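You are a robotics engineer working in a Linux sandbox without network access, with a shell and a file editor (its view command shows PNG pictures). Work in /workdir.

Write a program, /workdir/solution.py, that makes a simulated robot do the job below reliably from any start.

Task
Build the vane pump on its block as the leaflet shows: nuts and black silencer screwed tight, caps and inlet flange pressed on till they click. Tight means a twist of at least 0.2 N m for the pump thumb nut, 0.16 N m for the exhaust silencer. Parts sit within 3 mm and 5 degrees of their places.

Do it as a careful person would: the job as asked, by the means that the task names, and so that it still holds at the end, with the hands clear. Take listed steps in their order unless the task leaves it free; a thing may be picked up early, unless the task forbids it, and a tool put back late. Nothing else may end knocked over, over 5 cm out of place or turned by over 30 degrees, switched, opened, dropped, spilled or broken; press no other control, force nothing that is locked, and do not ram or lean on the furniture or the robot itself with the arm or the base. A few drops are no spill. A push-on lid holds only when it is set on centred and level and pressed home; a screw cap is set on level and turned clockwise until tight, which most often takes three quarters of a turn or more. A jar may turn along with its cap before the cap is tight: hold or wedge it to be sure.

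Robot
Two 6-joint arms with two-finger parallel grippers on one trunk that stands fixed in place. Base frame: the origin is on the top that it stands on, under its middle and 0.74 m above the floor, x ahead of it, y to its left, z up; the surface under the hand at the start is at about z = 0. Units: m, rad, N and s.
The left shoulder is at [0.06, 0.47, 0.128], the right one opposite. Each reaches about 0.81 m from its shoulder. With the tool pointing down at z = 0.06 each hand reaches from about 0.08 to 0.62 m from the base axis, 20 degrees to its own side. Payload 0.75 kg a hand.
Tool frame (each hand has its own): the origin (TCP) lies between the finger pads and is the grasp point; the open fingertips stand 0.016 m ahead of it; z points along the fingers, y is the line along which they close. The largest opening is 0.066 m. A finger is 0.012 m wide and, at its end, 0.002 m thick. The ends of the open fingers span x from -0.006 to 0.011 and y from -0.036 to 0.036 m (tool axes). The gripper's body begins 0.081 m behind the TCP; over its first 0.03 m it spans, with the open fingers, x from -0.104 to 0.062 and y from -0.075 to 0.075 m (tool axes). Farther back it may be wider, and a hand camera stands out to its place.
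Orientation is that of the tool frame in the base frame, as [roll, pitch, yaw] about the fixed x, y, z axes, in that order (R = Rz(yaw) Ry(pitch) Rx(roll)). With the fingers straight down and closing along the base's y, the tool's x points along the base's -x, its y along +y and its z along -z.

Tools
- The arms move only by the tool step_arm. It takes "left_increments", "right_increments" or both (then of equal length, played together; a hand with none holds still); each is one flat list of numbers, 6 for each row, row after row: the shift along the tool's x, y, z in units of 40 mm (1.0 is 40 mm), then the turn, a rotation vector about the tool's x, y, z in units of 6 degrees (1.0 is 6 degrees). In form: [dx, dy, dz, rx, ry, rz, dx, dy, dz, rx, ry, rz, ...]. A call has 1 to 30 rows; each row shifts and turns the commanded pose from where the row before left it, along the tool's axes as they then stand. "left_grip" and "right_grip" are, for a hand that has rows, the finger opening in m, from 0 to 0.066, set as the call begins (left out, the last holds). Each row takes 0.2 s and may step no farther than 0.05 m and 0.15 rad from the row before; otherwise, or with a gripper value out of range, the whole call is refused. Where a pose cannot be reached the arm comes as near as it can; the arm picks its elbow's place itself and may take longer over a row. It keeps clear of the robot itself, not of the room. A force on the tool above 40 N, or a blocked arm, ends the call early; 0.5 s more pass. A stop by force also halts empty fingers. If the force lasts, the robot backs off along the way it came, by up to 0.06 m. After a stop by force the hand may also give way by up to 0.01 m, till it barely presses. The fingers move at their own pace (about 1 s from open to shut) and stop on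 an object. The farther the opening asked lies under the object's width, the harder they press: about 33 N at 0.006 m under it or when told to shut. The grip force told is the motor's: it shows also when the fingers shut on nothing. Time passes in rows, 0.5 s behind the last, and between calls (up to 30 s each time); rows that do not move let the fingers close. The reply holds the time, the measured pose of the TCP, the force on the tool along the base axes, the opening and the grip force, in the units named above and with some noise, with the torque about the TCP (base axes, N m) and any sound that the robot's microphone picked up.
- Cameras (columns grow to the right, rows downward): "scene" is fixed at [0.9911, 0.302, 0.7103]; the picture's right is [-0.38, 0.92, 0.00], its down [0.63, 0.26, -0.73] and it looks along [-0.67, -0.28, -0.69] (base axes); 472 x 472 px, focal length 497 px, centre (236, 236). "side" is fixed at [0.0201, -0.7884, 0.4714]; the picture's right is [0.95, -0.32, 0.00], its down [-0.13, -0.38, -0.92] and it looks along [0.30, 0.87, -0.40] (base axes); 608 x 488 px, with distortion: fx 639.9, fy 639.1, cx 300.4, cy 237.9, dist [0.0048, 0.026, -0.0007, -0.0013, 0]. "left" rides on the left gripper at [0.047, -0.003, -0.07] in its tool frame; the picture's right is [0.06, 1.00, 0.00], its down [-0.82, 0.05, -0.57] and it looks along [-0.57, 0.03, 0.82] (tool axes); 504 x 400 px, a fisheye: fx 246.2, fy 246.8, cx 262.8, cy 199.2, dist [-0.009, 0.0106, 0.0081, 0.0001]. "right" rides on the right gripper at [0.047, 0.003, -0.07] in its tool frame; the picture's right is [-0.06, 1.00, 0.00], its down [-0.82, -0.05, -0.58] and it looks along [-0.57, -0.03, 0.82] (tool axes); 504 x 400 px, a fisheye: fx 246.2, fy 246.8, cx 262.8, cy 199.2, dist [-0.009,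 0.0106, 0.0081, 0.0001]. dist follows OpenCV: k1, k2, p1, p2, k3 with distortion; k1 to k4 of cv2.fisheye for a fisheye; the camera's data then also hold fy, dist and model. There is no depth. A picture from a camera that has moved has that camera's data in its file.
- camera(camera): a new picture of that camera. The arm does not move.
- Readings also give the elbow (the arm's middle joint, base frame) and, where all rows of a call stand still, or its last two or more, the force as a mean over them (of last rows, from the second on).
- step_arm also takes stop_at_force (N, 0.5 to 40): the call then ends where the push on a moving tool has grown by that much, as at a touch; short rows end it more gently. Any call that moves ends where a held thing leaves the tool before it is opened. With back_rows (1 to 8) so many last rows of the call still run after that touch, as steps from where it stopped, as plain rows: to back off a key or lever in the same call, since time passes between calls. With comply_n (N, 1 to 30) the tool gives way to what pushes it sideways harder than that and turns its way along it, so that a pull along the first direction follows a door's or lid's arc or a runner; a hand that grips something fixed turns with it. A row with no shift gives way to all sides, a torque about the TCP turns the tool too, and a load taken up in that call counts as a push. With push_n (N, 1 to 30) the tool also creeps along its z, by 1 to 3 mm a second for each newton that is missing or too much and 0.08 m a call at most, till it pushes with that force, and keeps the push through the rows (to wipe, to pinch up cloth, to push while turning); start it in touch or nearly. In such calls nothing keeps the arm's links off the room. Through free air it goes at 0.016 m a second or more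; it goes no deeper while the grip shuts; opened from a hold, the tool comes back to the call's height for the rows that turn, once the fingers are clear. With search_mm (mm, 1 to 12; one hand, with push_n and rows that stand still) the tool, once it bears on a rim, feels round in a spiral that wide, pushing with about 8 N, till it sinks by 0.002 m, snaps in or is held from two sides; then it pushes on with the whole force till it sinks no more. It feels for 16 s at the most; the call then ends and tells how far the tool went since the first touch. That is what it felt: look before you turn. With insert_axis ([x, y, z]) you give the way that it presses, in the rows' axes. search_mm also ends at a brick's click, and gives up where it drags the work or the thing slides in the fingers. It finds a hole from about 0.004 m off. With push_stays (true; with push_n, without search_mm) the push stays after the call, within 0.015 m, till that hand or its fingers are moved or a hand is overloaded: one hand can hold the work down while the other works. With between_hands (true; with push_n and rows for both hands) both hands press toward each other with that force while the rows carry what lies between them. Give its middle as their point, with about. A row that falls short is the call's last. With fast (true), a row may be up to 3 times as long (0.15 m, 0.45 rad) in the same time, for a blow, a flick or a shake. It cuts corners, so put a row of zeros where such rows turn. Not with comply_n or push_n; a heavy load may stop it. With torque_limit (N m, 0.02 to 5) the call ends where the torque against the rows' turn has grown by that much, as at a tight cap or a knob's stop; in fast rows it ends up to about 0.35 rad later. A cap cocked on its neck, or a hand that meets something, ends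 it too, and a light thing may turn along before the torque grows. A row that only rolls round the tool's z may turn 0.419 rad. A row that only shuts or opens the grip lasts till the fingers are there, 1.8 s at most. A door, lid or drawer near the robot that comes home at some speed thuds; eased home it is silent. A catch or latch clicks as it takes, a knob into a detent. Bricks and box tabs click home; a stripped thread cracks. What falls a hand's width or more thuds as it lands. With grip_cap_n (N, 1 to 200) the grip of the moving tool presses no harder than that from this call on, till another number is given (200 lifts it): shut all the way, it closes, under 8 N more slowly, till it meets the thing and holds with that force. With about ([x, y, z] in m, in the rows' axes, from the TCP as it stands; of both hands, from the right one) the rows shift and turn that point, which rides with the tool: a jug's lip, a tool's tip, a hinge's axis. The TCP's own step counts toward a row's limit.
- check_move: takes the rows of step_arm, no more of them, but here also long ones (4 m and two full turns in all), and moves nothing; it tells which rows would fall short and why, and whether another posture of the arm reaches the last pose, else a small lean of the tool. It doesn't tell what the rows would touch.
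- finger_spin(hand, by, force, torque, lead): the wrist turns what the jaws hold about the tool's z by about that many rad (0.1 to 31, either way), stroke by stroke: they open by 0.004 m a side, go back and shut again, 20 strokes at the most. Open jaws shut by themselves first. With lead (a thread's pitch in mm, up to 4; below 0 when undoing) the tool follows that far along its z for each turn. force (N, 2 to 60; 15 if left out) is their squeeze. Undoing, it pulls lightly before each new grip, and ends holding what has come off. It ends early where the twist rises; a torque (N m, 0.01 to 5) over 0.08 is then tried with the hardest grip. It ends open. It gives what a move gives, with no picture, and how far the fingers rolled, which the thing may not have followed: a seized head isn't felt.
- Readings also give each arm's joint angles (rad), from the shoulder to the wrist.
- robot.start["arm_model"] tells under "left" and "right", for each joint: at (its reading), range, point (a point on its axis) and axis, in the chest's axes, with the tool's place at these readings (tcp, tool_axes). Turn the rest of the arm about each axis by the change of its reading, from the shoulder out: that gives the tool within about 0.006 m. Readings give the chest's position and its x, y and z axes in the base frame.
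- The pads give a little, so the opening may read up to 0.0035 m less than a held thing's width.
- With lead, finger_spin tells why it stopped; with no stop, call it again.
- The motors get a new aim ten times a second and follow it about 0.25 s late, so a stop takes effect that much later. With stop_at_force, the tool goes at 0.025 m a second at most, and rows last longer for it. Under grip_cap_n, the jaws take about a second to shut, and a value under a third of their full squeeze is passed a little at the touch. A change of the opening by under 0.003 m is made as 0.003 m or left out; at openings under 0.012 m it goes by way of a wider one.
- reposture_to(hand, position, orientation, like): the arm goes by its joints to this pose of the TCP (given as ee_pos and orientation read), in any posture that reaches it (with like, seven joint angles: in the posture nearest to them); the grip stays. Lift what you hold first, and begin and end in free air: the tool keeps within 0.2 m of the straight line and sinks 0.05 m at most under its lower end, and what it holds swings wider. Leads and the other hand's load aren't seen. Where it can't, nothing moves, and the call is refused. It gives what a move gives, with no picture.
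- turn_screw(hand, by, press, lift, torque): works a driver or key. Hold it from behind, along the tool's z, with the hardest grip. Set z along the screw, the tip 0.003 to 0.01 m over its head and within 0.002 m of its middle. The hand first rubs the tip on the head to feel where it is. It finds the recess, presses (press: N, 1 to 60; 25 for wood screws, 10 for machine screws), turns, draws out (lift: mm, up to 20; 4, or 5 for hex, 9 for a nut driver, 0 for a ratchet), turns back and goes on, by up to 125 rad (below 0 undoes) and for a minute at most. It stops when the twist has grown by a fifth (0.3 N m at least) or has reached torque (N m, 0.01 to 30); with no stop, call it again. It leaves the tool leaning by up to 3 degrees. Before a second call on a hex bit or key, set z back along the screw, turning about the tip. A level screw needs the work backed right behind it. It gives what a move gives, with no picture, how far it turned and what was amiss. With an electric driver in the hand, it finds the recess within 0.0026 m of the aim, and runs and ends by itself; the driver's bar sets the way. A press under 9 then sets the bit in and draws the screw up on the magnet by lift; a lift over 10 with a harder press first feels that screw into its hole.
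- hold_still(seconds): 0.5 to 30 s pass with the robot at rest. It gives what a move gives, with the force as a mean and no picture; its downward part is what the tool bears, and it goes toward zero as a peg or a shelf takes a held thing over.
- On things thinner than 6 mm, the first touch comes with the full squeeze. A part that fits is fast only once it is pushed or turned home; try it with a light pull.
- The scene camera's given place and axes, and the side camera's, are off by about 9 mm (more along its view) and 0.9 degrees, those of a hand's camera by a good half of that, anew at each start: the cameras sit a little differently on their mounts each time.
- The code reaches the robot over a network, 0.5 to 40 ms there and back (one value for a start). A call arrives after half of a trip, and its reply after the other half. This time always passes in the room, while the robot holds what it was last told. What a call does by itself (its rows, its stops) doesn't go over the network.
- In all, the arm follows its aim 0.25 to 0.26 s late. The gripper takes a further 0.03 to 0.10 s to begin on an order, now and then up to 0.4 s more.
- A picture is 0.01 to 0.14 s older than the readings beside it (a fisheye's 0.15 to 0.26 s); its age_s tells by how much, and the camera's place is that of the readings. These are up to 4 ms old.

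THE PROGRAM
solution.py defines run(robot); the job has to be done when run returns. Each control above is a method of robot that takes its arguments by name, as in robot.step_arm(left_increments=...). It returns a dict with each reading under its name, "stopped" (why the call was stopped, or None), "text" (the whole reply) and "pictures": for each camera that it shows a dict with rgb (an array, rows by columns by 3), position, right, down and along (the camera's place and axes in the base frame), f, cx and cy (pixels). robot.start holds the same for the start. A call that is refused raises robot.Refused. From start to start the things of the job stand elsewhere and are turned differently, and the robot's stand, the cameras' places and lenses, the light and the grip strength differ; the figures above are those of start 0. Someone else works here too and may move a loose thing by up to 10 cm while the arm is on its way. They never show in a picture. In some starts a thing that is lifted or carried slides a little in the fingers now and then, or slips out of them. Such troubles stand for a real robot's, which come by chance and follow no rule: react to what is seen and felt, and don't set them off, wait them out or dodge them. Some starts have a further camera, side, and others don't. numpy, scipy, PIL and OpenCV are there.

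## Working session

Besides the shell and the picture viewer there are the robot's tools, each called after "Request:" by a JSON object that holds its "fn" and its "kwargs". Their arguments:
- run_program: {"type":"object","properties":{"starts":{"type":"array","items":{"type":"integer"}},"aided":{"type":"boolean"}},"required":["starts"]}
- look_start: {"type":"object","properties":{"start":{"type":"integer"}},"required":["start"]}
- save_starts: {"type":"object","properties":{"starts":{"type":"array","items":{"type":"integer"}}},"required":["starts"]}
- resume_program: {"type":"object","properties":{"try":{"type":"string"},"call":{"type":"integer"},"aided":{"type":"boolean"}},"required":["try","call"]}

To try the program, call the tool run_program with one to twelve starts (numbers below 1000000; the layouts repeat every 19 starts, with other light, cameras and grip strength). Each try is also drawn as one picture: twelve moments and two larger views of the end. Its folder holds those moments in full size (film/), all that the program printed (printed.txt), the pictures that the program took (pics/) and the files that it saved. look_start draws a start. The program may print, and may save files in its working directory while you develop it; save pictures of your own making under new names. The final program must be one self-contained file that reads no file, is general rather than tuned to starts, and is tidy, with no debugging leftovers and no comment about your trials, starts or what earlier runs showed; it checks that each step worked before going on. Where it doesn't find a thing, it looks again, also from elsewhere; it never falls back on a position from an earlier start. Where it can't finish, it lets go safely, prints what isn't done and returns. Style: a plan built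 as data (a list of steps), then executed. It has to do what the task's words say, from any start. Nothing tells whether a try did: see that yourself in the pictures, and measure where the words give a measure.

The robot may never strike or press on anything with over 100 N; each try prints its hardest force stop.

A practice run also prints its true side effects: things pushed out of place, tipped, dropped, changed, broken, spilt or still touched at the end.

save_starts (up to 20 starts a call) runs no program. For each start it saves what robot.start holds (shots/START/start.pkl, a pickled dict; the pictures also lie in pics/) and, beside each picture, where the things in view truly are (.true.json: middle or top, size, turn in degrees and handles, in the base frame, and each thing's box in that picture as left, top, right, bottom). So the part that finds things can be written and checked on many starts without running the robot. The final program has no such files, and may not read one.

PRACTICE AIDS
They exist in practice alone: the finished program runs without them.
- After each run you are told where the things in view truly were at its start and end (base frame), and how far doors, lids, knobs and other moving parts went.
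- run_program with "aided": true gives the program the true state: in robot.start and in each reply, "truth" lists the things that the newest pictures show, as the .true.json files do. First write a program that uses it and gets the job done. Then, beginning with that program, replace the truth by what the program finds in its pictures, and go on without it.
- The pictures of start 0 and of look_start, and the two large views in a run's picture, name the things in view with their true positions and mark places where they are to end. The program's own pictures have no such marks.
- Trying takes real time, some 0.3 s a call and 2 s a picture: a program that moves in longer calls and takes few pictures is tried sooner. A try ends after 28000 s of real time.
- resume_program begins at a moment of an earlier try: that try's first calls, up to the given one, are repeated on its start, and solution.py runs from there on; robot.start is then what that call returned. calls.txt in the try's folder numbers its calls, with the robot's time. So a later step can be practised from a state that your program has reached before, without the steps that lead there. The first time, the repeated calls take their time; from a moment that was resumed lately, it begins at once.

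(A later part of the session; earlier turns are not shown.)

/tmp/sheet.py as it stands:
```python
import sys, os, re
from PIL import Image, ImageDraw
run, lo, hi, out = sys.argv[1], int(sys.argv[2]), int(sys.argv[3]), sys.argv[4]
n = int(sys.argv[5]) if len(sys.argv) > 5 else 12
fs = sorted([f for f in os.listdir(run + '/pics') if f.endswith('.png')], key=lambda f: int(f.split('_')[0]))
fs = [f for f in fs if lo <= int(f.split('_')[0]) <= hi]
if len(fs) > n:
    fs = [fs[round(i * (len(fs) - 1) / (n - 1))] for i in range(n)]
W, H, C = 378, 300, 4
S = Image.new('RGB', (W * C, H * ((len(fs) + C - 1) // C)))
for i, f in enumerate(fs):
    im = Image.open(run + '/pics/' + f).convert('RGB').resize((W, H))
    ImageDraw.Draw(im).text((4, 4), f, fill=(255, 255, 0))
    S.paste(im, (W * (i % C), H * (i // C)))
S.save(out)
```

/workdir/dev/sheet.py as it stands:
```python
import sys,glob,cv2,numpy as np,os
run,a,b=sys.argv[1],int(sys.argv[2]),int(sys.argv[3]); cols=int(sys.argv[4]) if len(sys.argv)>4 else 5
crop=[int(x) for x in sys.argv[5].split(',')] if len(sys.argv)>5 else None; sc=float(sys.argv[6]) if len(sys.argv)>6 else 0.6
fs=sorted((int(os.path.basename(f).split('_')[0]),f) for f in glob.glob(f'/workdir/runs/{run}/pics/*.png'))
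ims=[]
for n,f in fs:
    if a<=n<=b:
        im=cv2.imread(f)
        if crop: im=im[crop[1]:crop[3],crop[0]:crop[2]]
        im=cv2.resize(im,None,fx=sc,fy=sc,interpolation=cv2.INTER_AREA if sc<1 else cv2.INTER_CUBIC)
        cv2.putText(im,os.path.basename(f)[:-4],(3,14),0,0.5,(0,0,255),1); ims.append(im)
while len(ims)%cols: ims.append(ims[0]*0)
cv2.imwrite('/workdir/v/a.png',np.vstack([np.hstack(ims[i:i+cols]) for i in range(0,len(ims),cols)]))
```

View /tmp/s385.png

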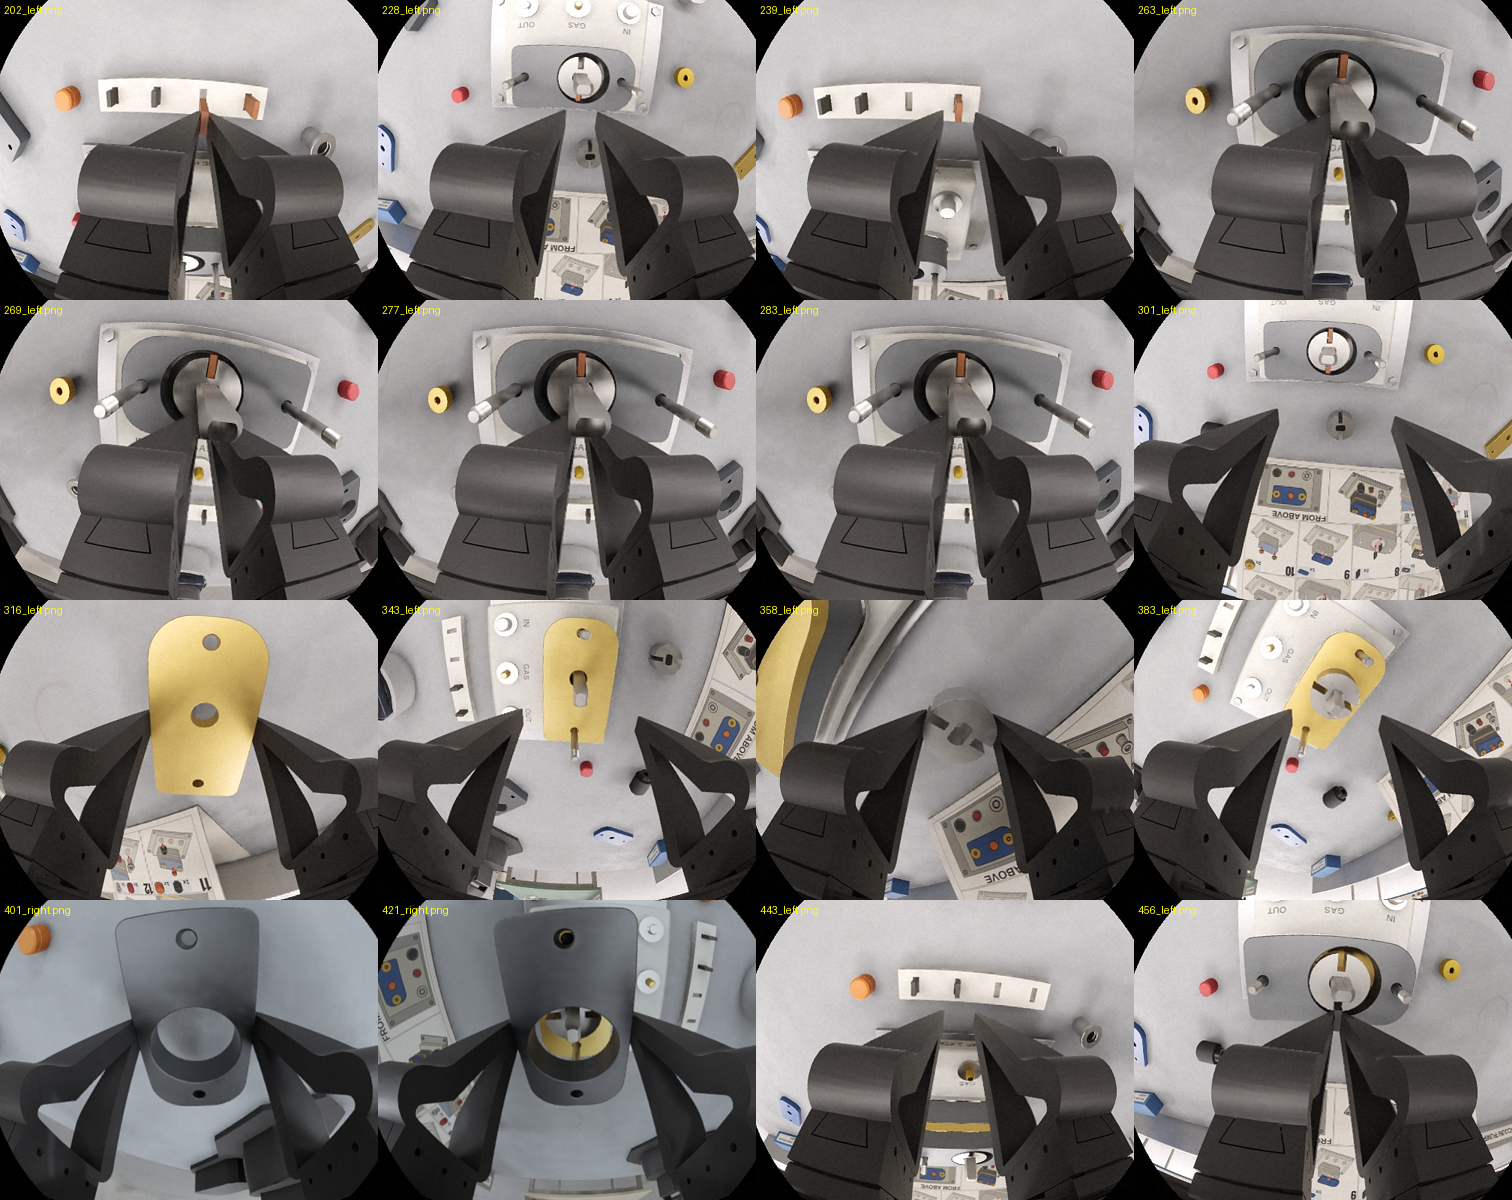

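View /tmp/s378a.png

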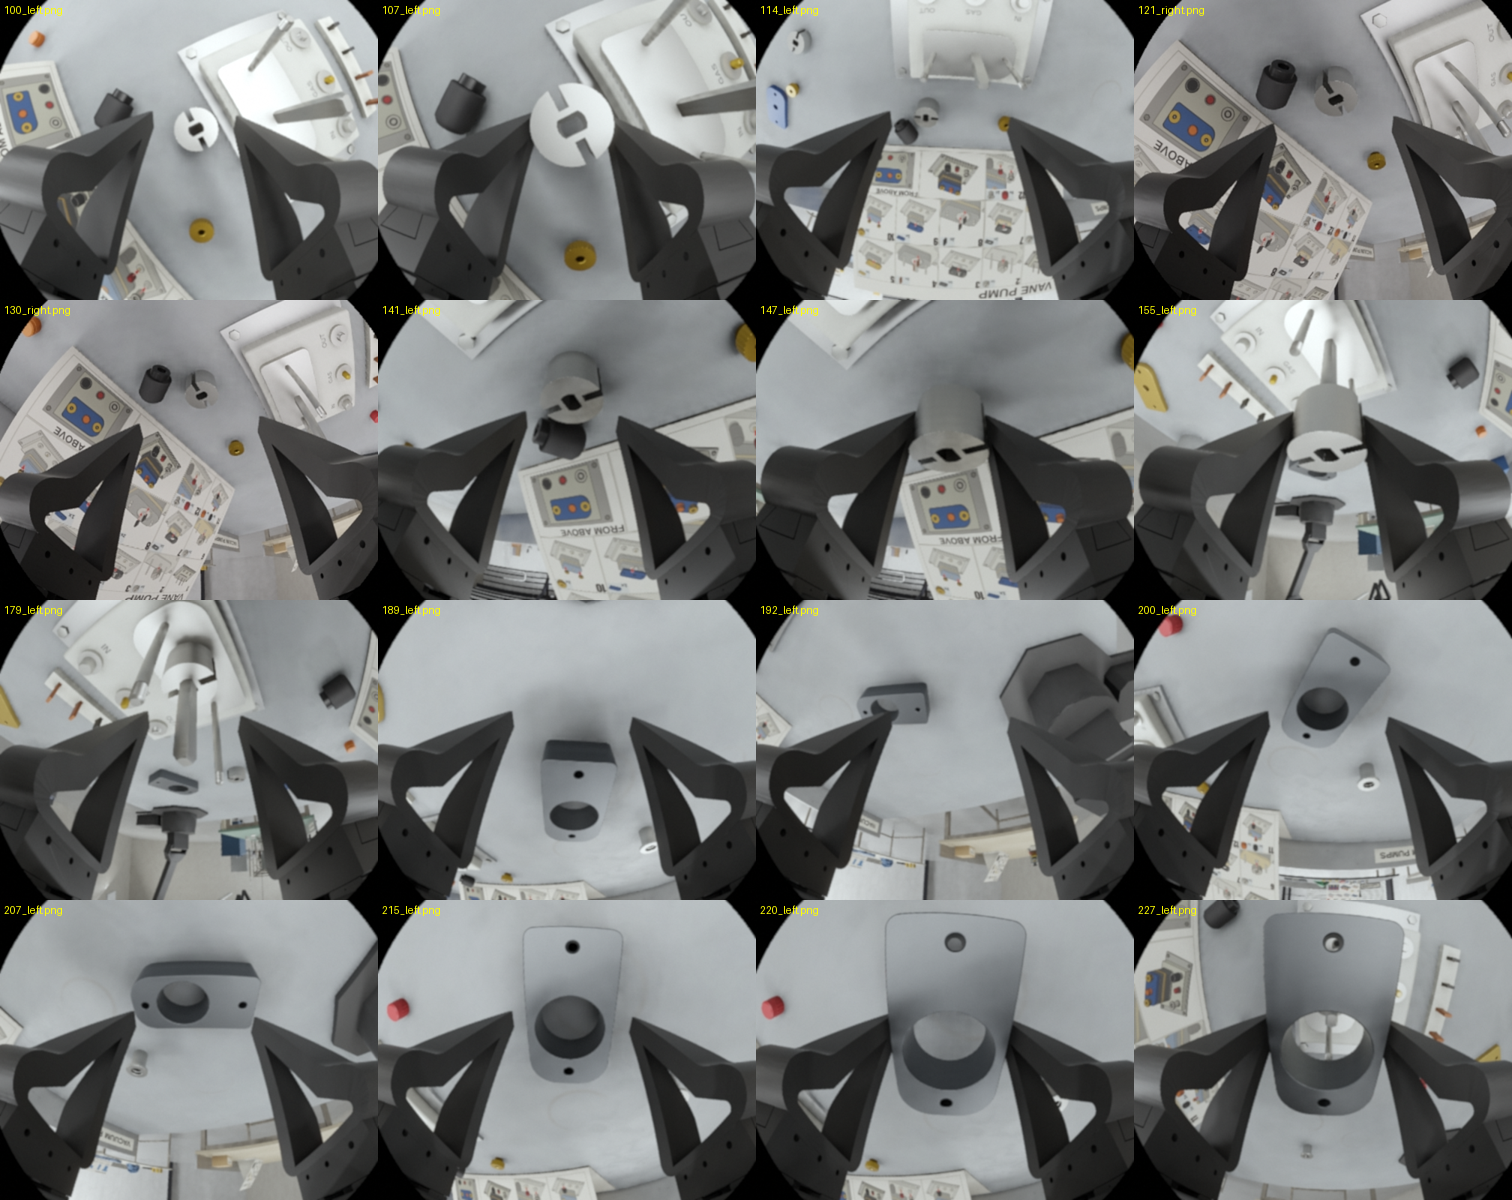

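View /tmp/s378b.png

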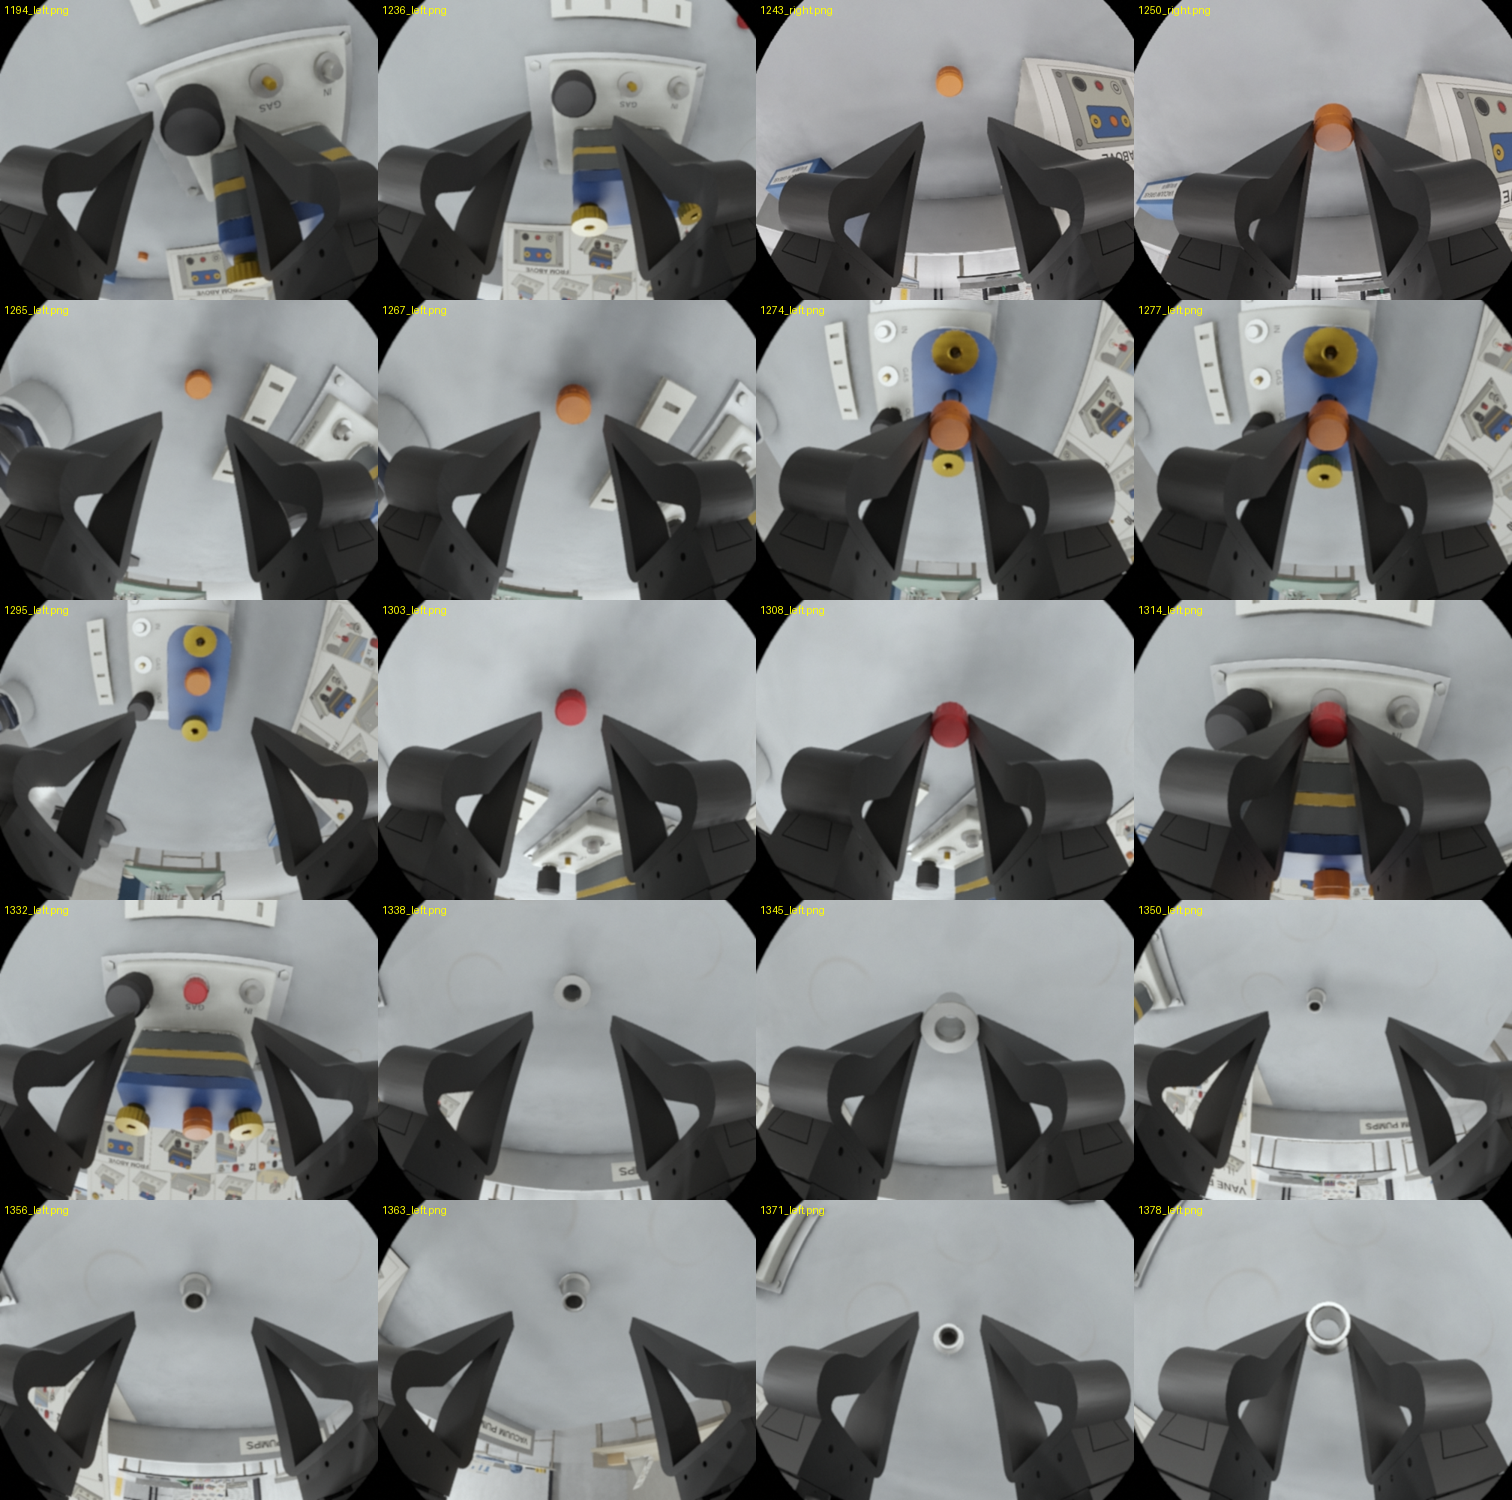

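```bash
cd /workdir && python3 /tmp/sheet.py runs/080_start378 1375 1600 /tmp/s378c.png 20; python3 /tmp/sheet.py runs/080_start378 355 470 /tmp/s378d.png 12;  python3 /tmp/sheet.py runs/080_start383 620 1000 /tmp/s383.png 24; ls runs/080_start378/pics | grep png | sort -n | tail -4; sed -n 838,850p solution.py
```

```text
1436_left.png
1439_left.png
1446_left.png
1460_left.png

    def part(self):
        """The pose of the part in the hand; `held` has it in the tool's frame."""
        return self.tool() @ self.held.T

    def grips(self):
        width = self.held.grip.width
        return max(width - 0.006, 0.002) < self.gap < width + 0.003 and "left the tool" not in str(self.stopped)

    def check_grip(self):
        if self.held and not self.grips():
            raise Trouble(f"the {self.held.kind.name} isn't between the fingers")
```

View /tmp/s378c.png

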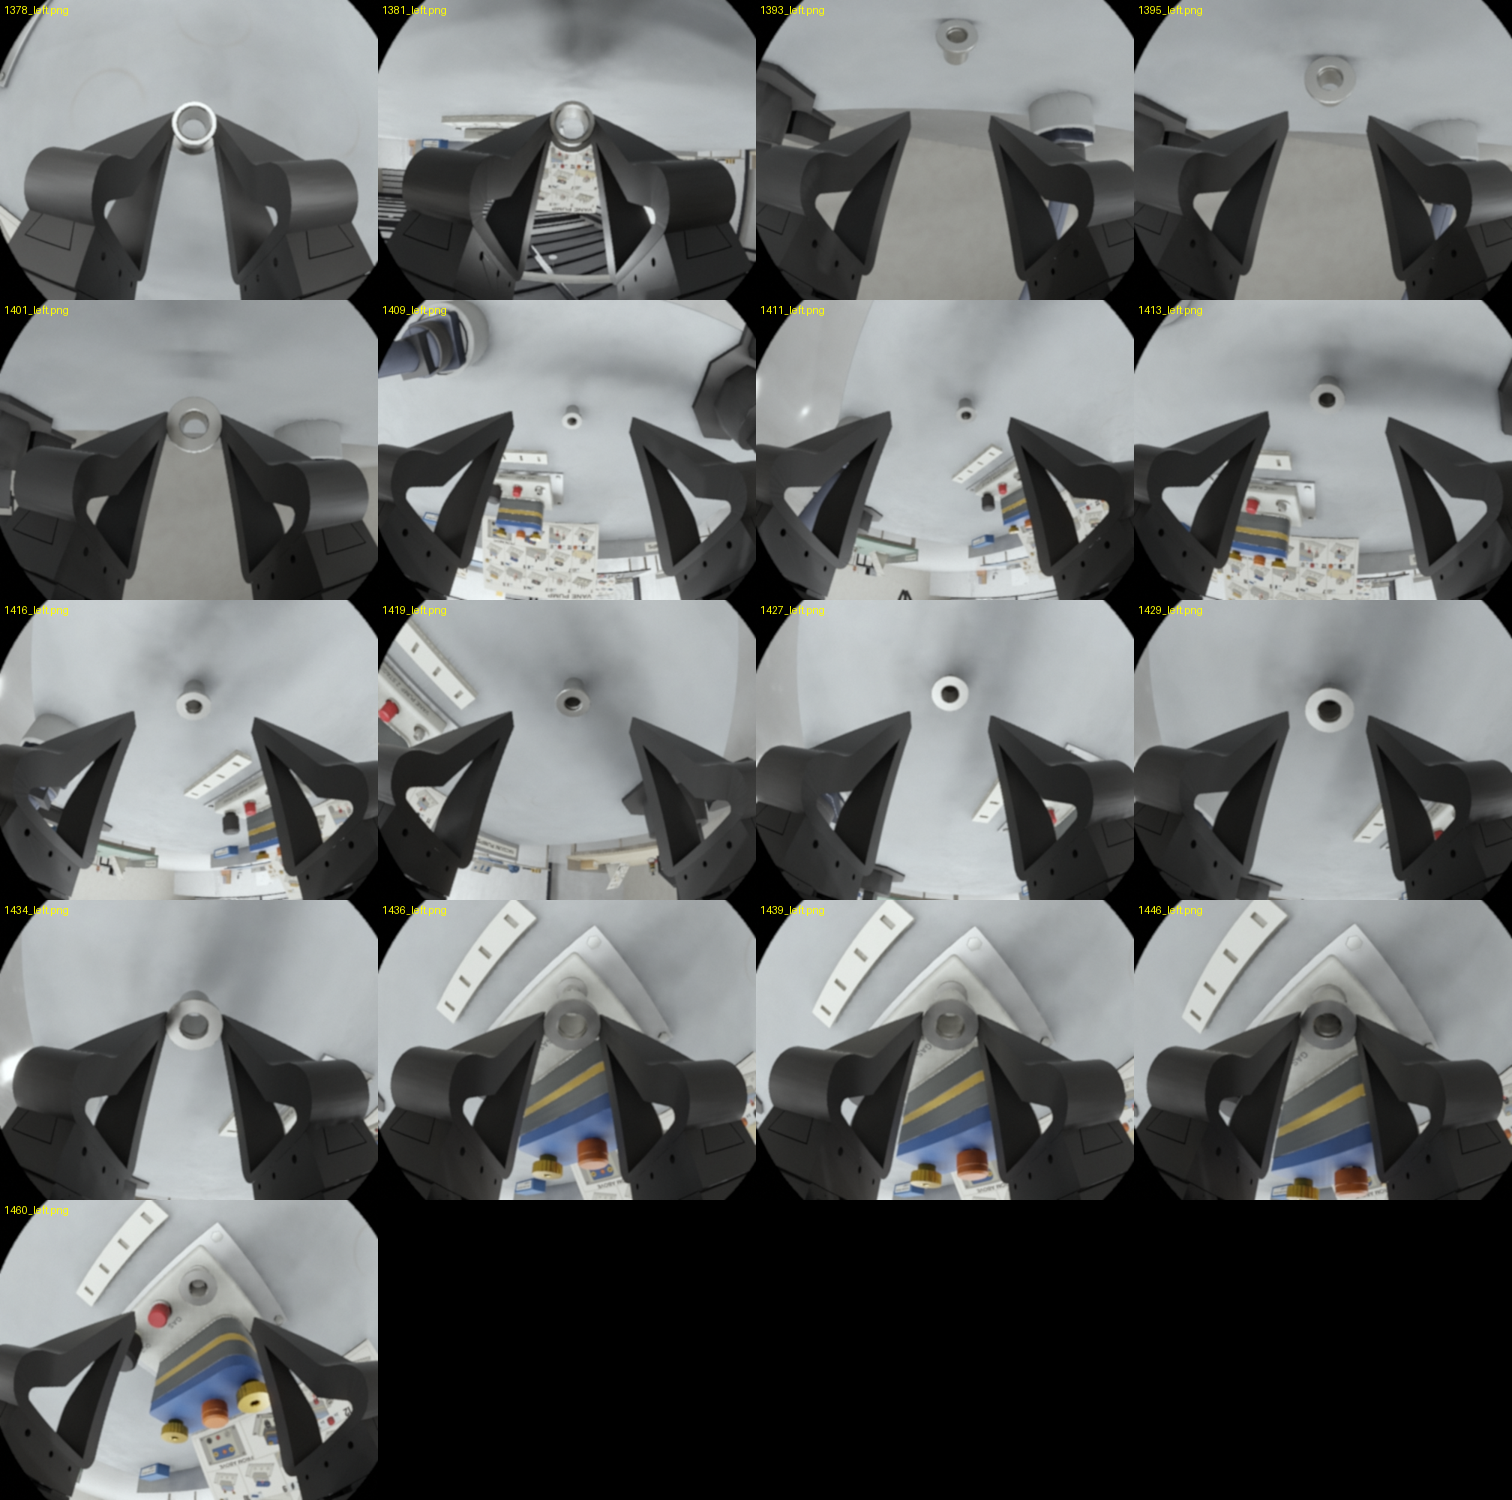

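View /tmp/s378d.png

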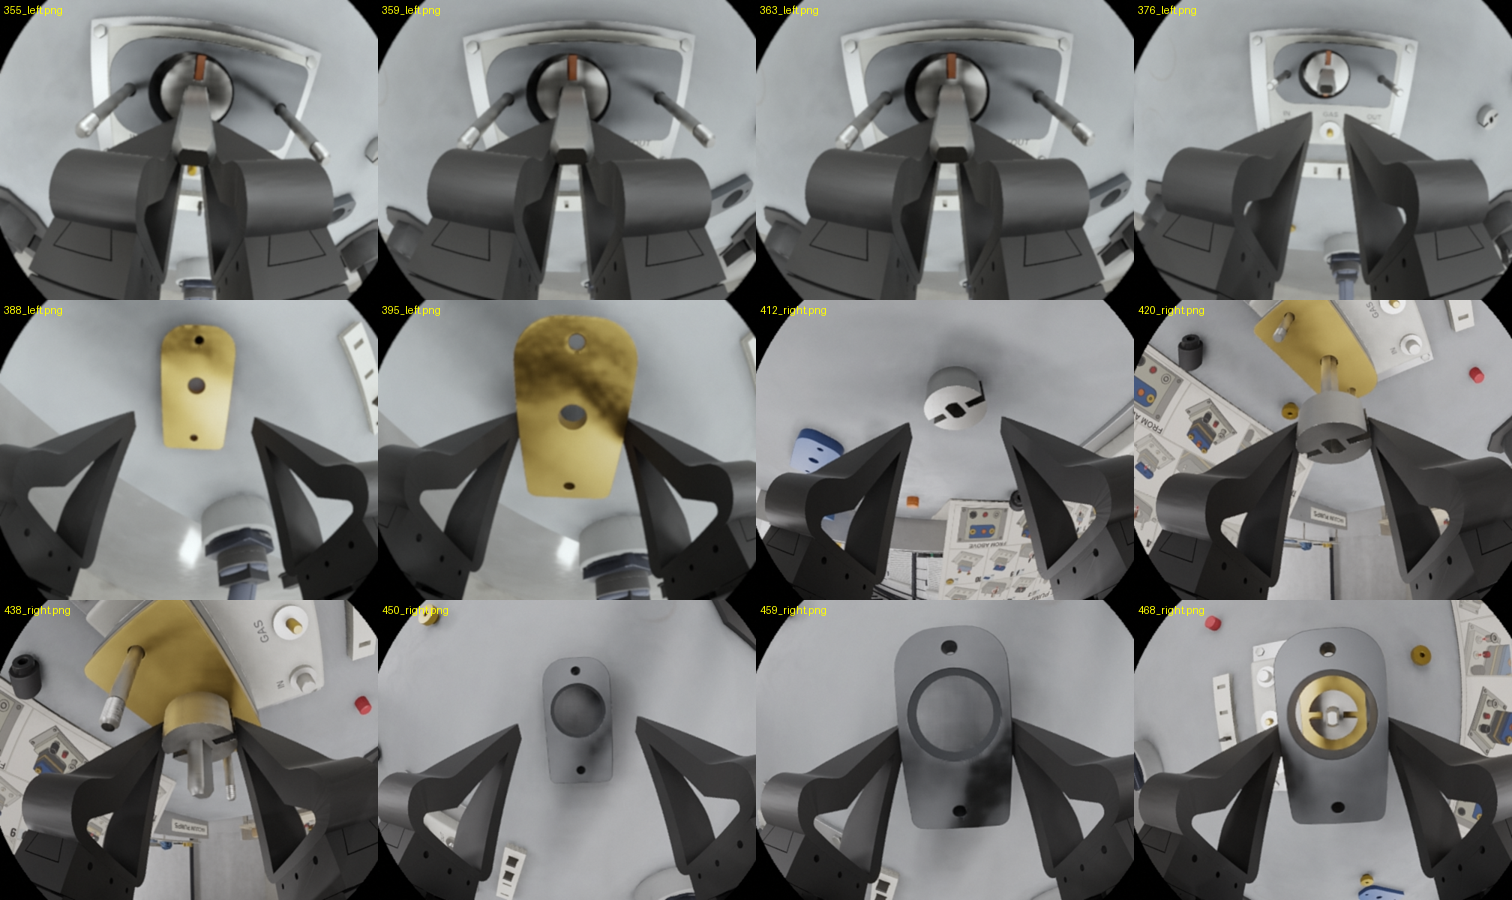

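View /tmp/s383.png

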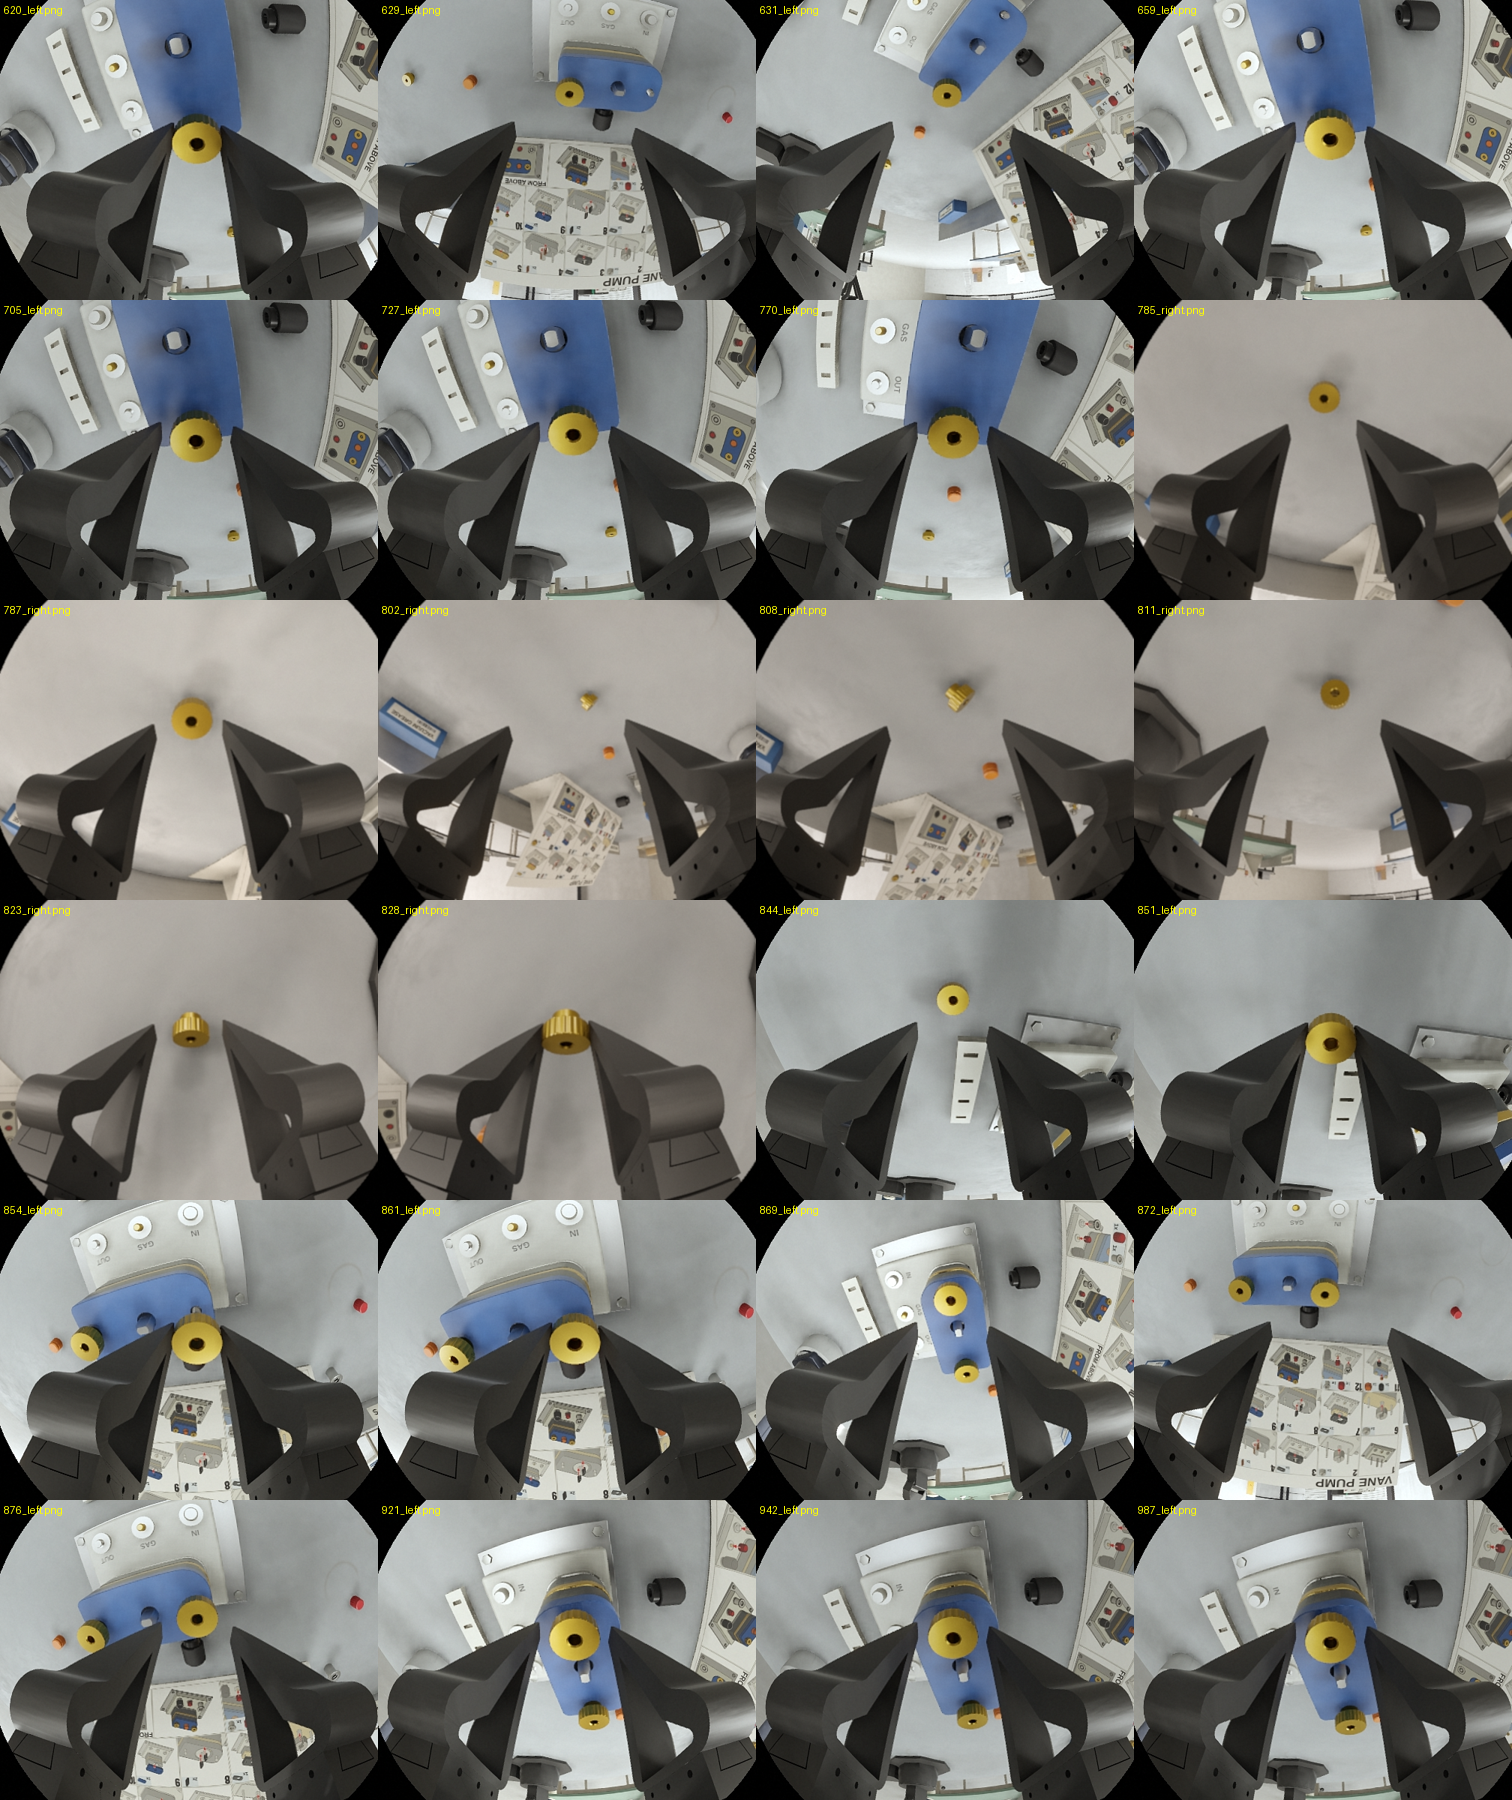

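```bash
cd /workdir && cmp solution.py runs/080_start385/solution.py && echo identical && python3 -m py_compile solution.py && echo compiles; (python3 -m pyflakes solution.py 2>&1 | head); grep -n -E "^(import|from) " solution.py; grep -n -i -E "trial|practice|earlier run|start [0-9]|debug|todo|truth|imwrite|\.save\(|np\.load|open\(" solution.py; grep -n "print(" solution.py; sed -n 1,16p solution.py; grep -n -A22 "^PLAN" solution.py
```

```text
identical
compiles
python3.13: No module named pyflakes
7:import copy
8:from collections import namedtuple
9:from contextlib import suppress
10:from functools import lru_cache
11:from itertools import islice, product, takewhile
12:from operator import itemgetter
14:import cv2
15:import numpy as np
16:from scipy import fft
17:from scipy.ndimage import gaussian_filter, maximum_filter
18:from scipy.spatial import ConvexHull
19:from scipy.spatial.transform import Rotation
2137:                print(f"{step}: {trouble}")
2194:        print(f"Stopped: {trouble}")
2196:    print("Not done: " + "; ".join(map(str, left)) if left else "The pump is built.")
"""Builds the vane pump on its block, with two arms and their hand cameras.

The program looks over the table, calibrates the arms on the block, finds the parts by their edges
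and colours, and carries out the steps of PLAN (at the end of this file). After each step it looks
whether the part sits in its place; if not, it finds the part again and repeats the step.
"""
import copy
from collections import namedtuple
from contextlib import suppress
from functools import lru_cache
from itertools import islice, product, takewhile
from operator import itemgetter

import cv2
import numpy as np
from scipy import fft
2166:PLAN = [
2167-    Step(Builder.stack, TALL_ROTOR, (PAD_X, SHAFT_Y, 34), SHAFT_TOP),
2168-    Step(Builder.stack, TALL_STATOR, (PAD_X, 0, 34), SHAFT_TOP),
2169-    Step(Builder.slot, BROWN_VANE, (14.6, 0, 0), 64, TALL_ROTOR, drop=11.5, steepest=20),
2170-    Step(Builder.slot, BROWN_VANE, (-14.6, 0, 0), 64, TALL_ROTOR, drop=11.5, steepest=20),
2171-    Step(Builder.stack, DIVIDING_PLATE, (PAD_X, 0, 64), SHAFT_TOP),
2172-    Step(Builder.stack, SHORT_ROTOR, (PAD_X, SHAFT_Y, 74), SHAFT_TOP),
2173-    Step(Builder.stack, SHORT_STATOR, (PAD_X, 0, 74), SHAFT_TOP),
2174-    Step(Builder.slot, BLACK_VANE, (14.6, 0, 0), 94, SHORT_ROTOR, drop=10.5, steepest=20),
2175-    Step(Builder.slot, BLACK_VANE, (-14.6, 0, 0), 94, SHORT_ROTOR, drop=10.5, steepest=20),
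2176-    Step(Builder.stack, END_PLATE, (PAD_X, 0, 94), SHAFT_TOP),
2177-    Step(Builder.screw, NUT, (PAD_X, -STUD_Y, 106.3), STUD_TOP, drop=7, steepest=10, torque=0.2),
2178-    Step(Builder.screw, NUT, (PAD_X, STUD_Y, 106.3), STUD_TOP, drop=7, steepest=10, torque=0.2),
2179-    Step(Builder.screw, SILENCER, (PORT_X, -PORT_Y, 31.7), 37, drop=5.3, steepest=10, torque=0.16, squeeze=24),
2180-    Step(Builder.press, SHAFT_CAP, (PAD_X, SHAFT_Y, 109), SHAFT_TOP, drop=5, steepest=20),
2181-    Step(Builder.press, BALLAST_CAP, (PORT_X, 0, 31.7), 42.8, drop=5, steepest=20),
2182-    Step(Builder.press, FLANGE, (PORT_X, PORT_Y, 31.7), 42.8, drop=5, steepest=20),
2183-]
2184-
2185-
2186-def run(robot):
2187-    builder, left = Builder(robot), list(PLAN)
2188-    try:
```

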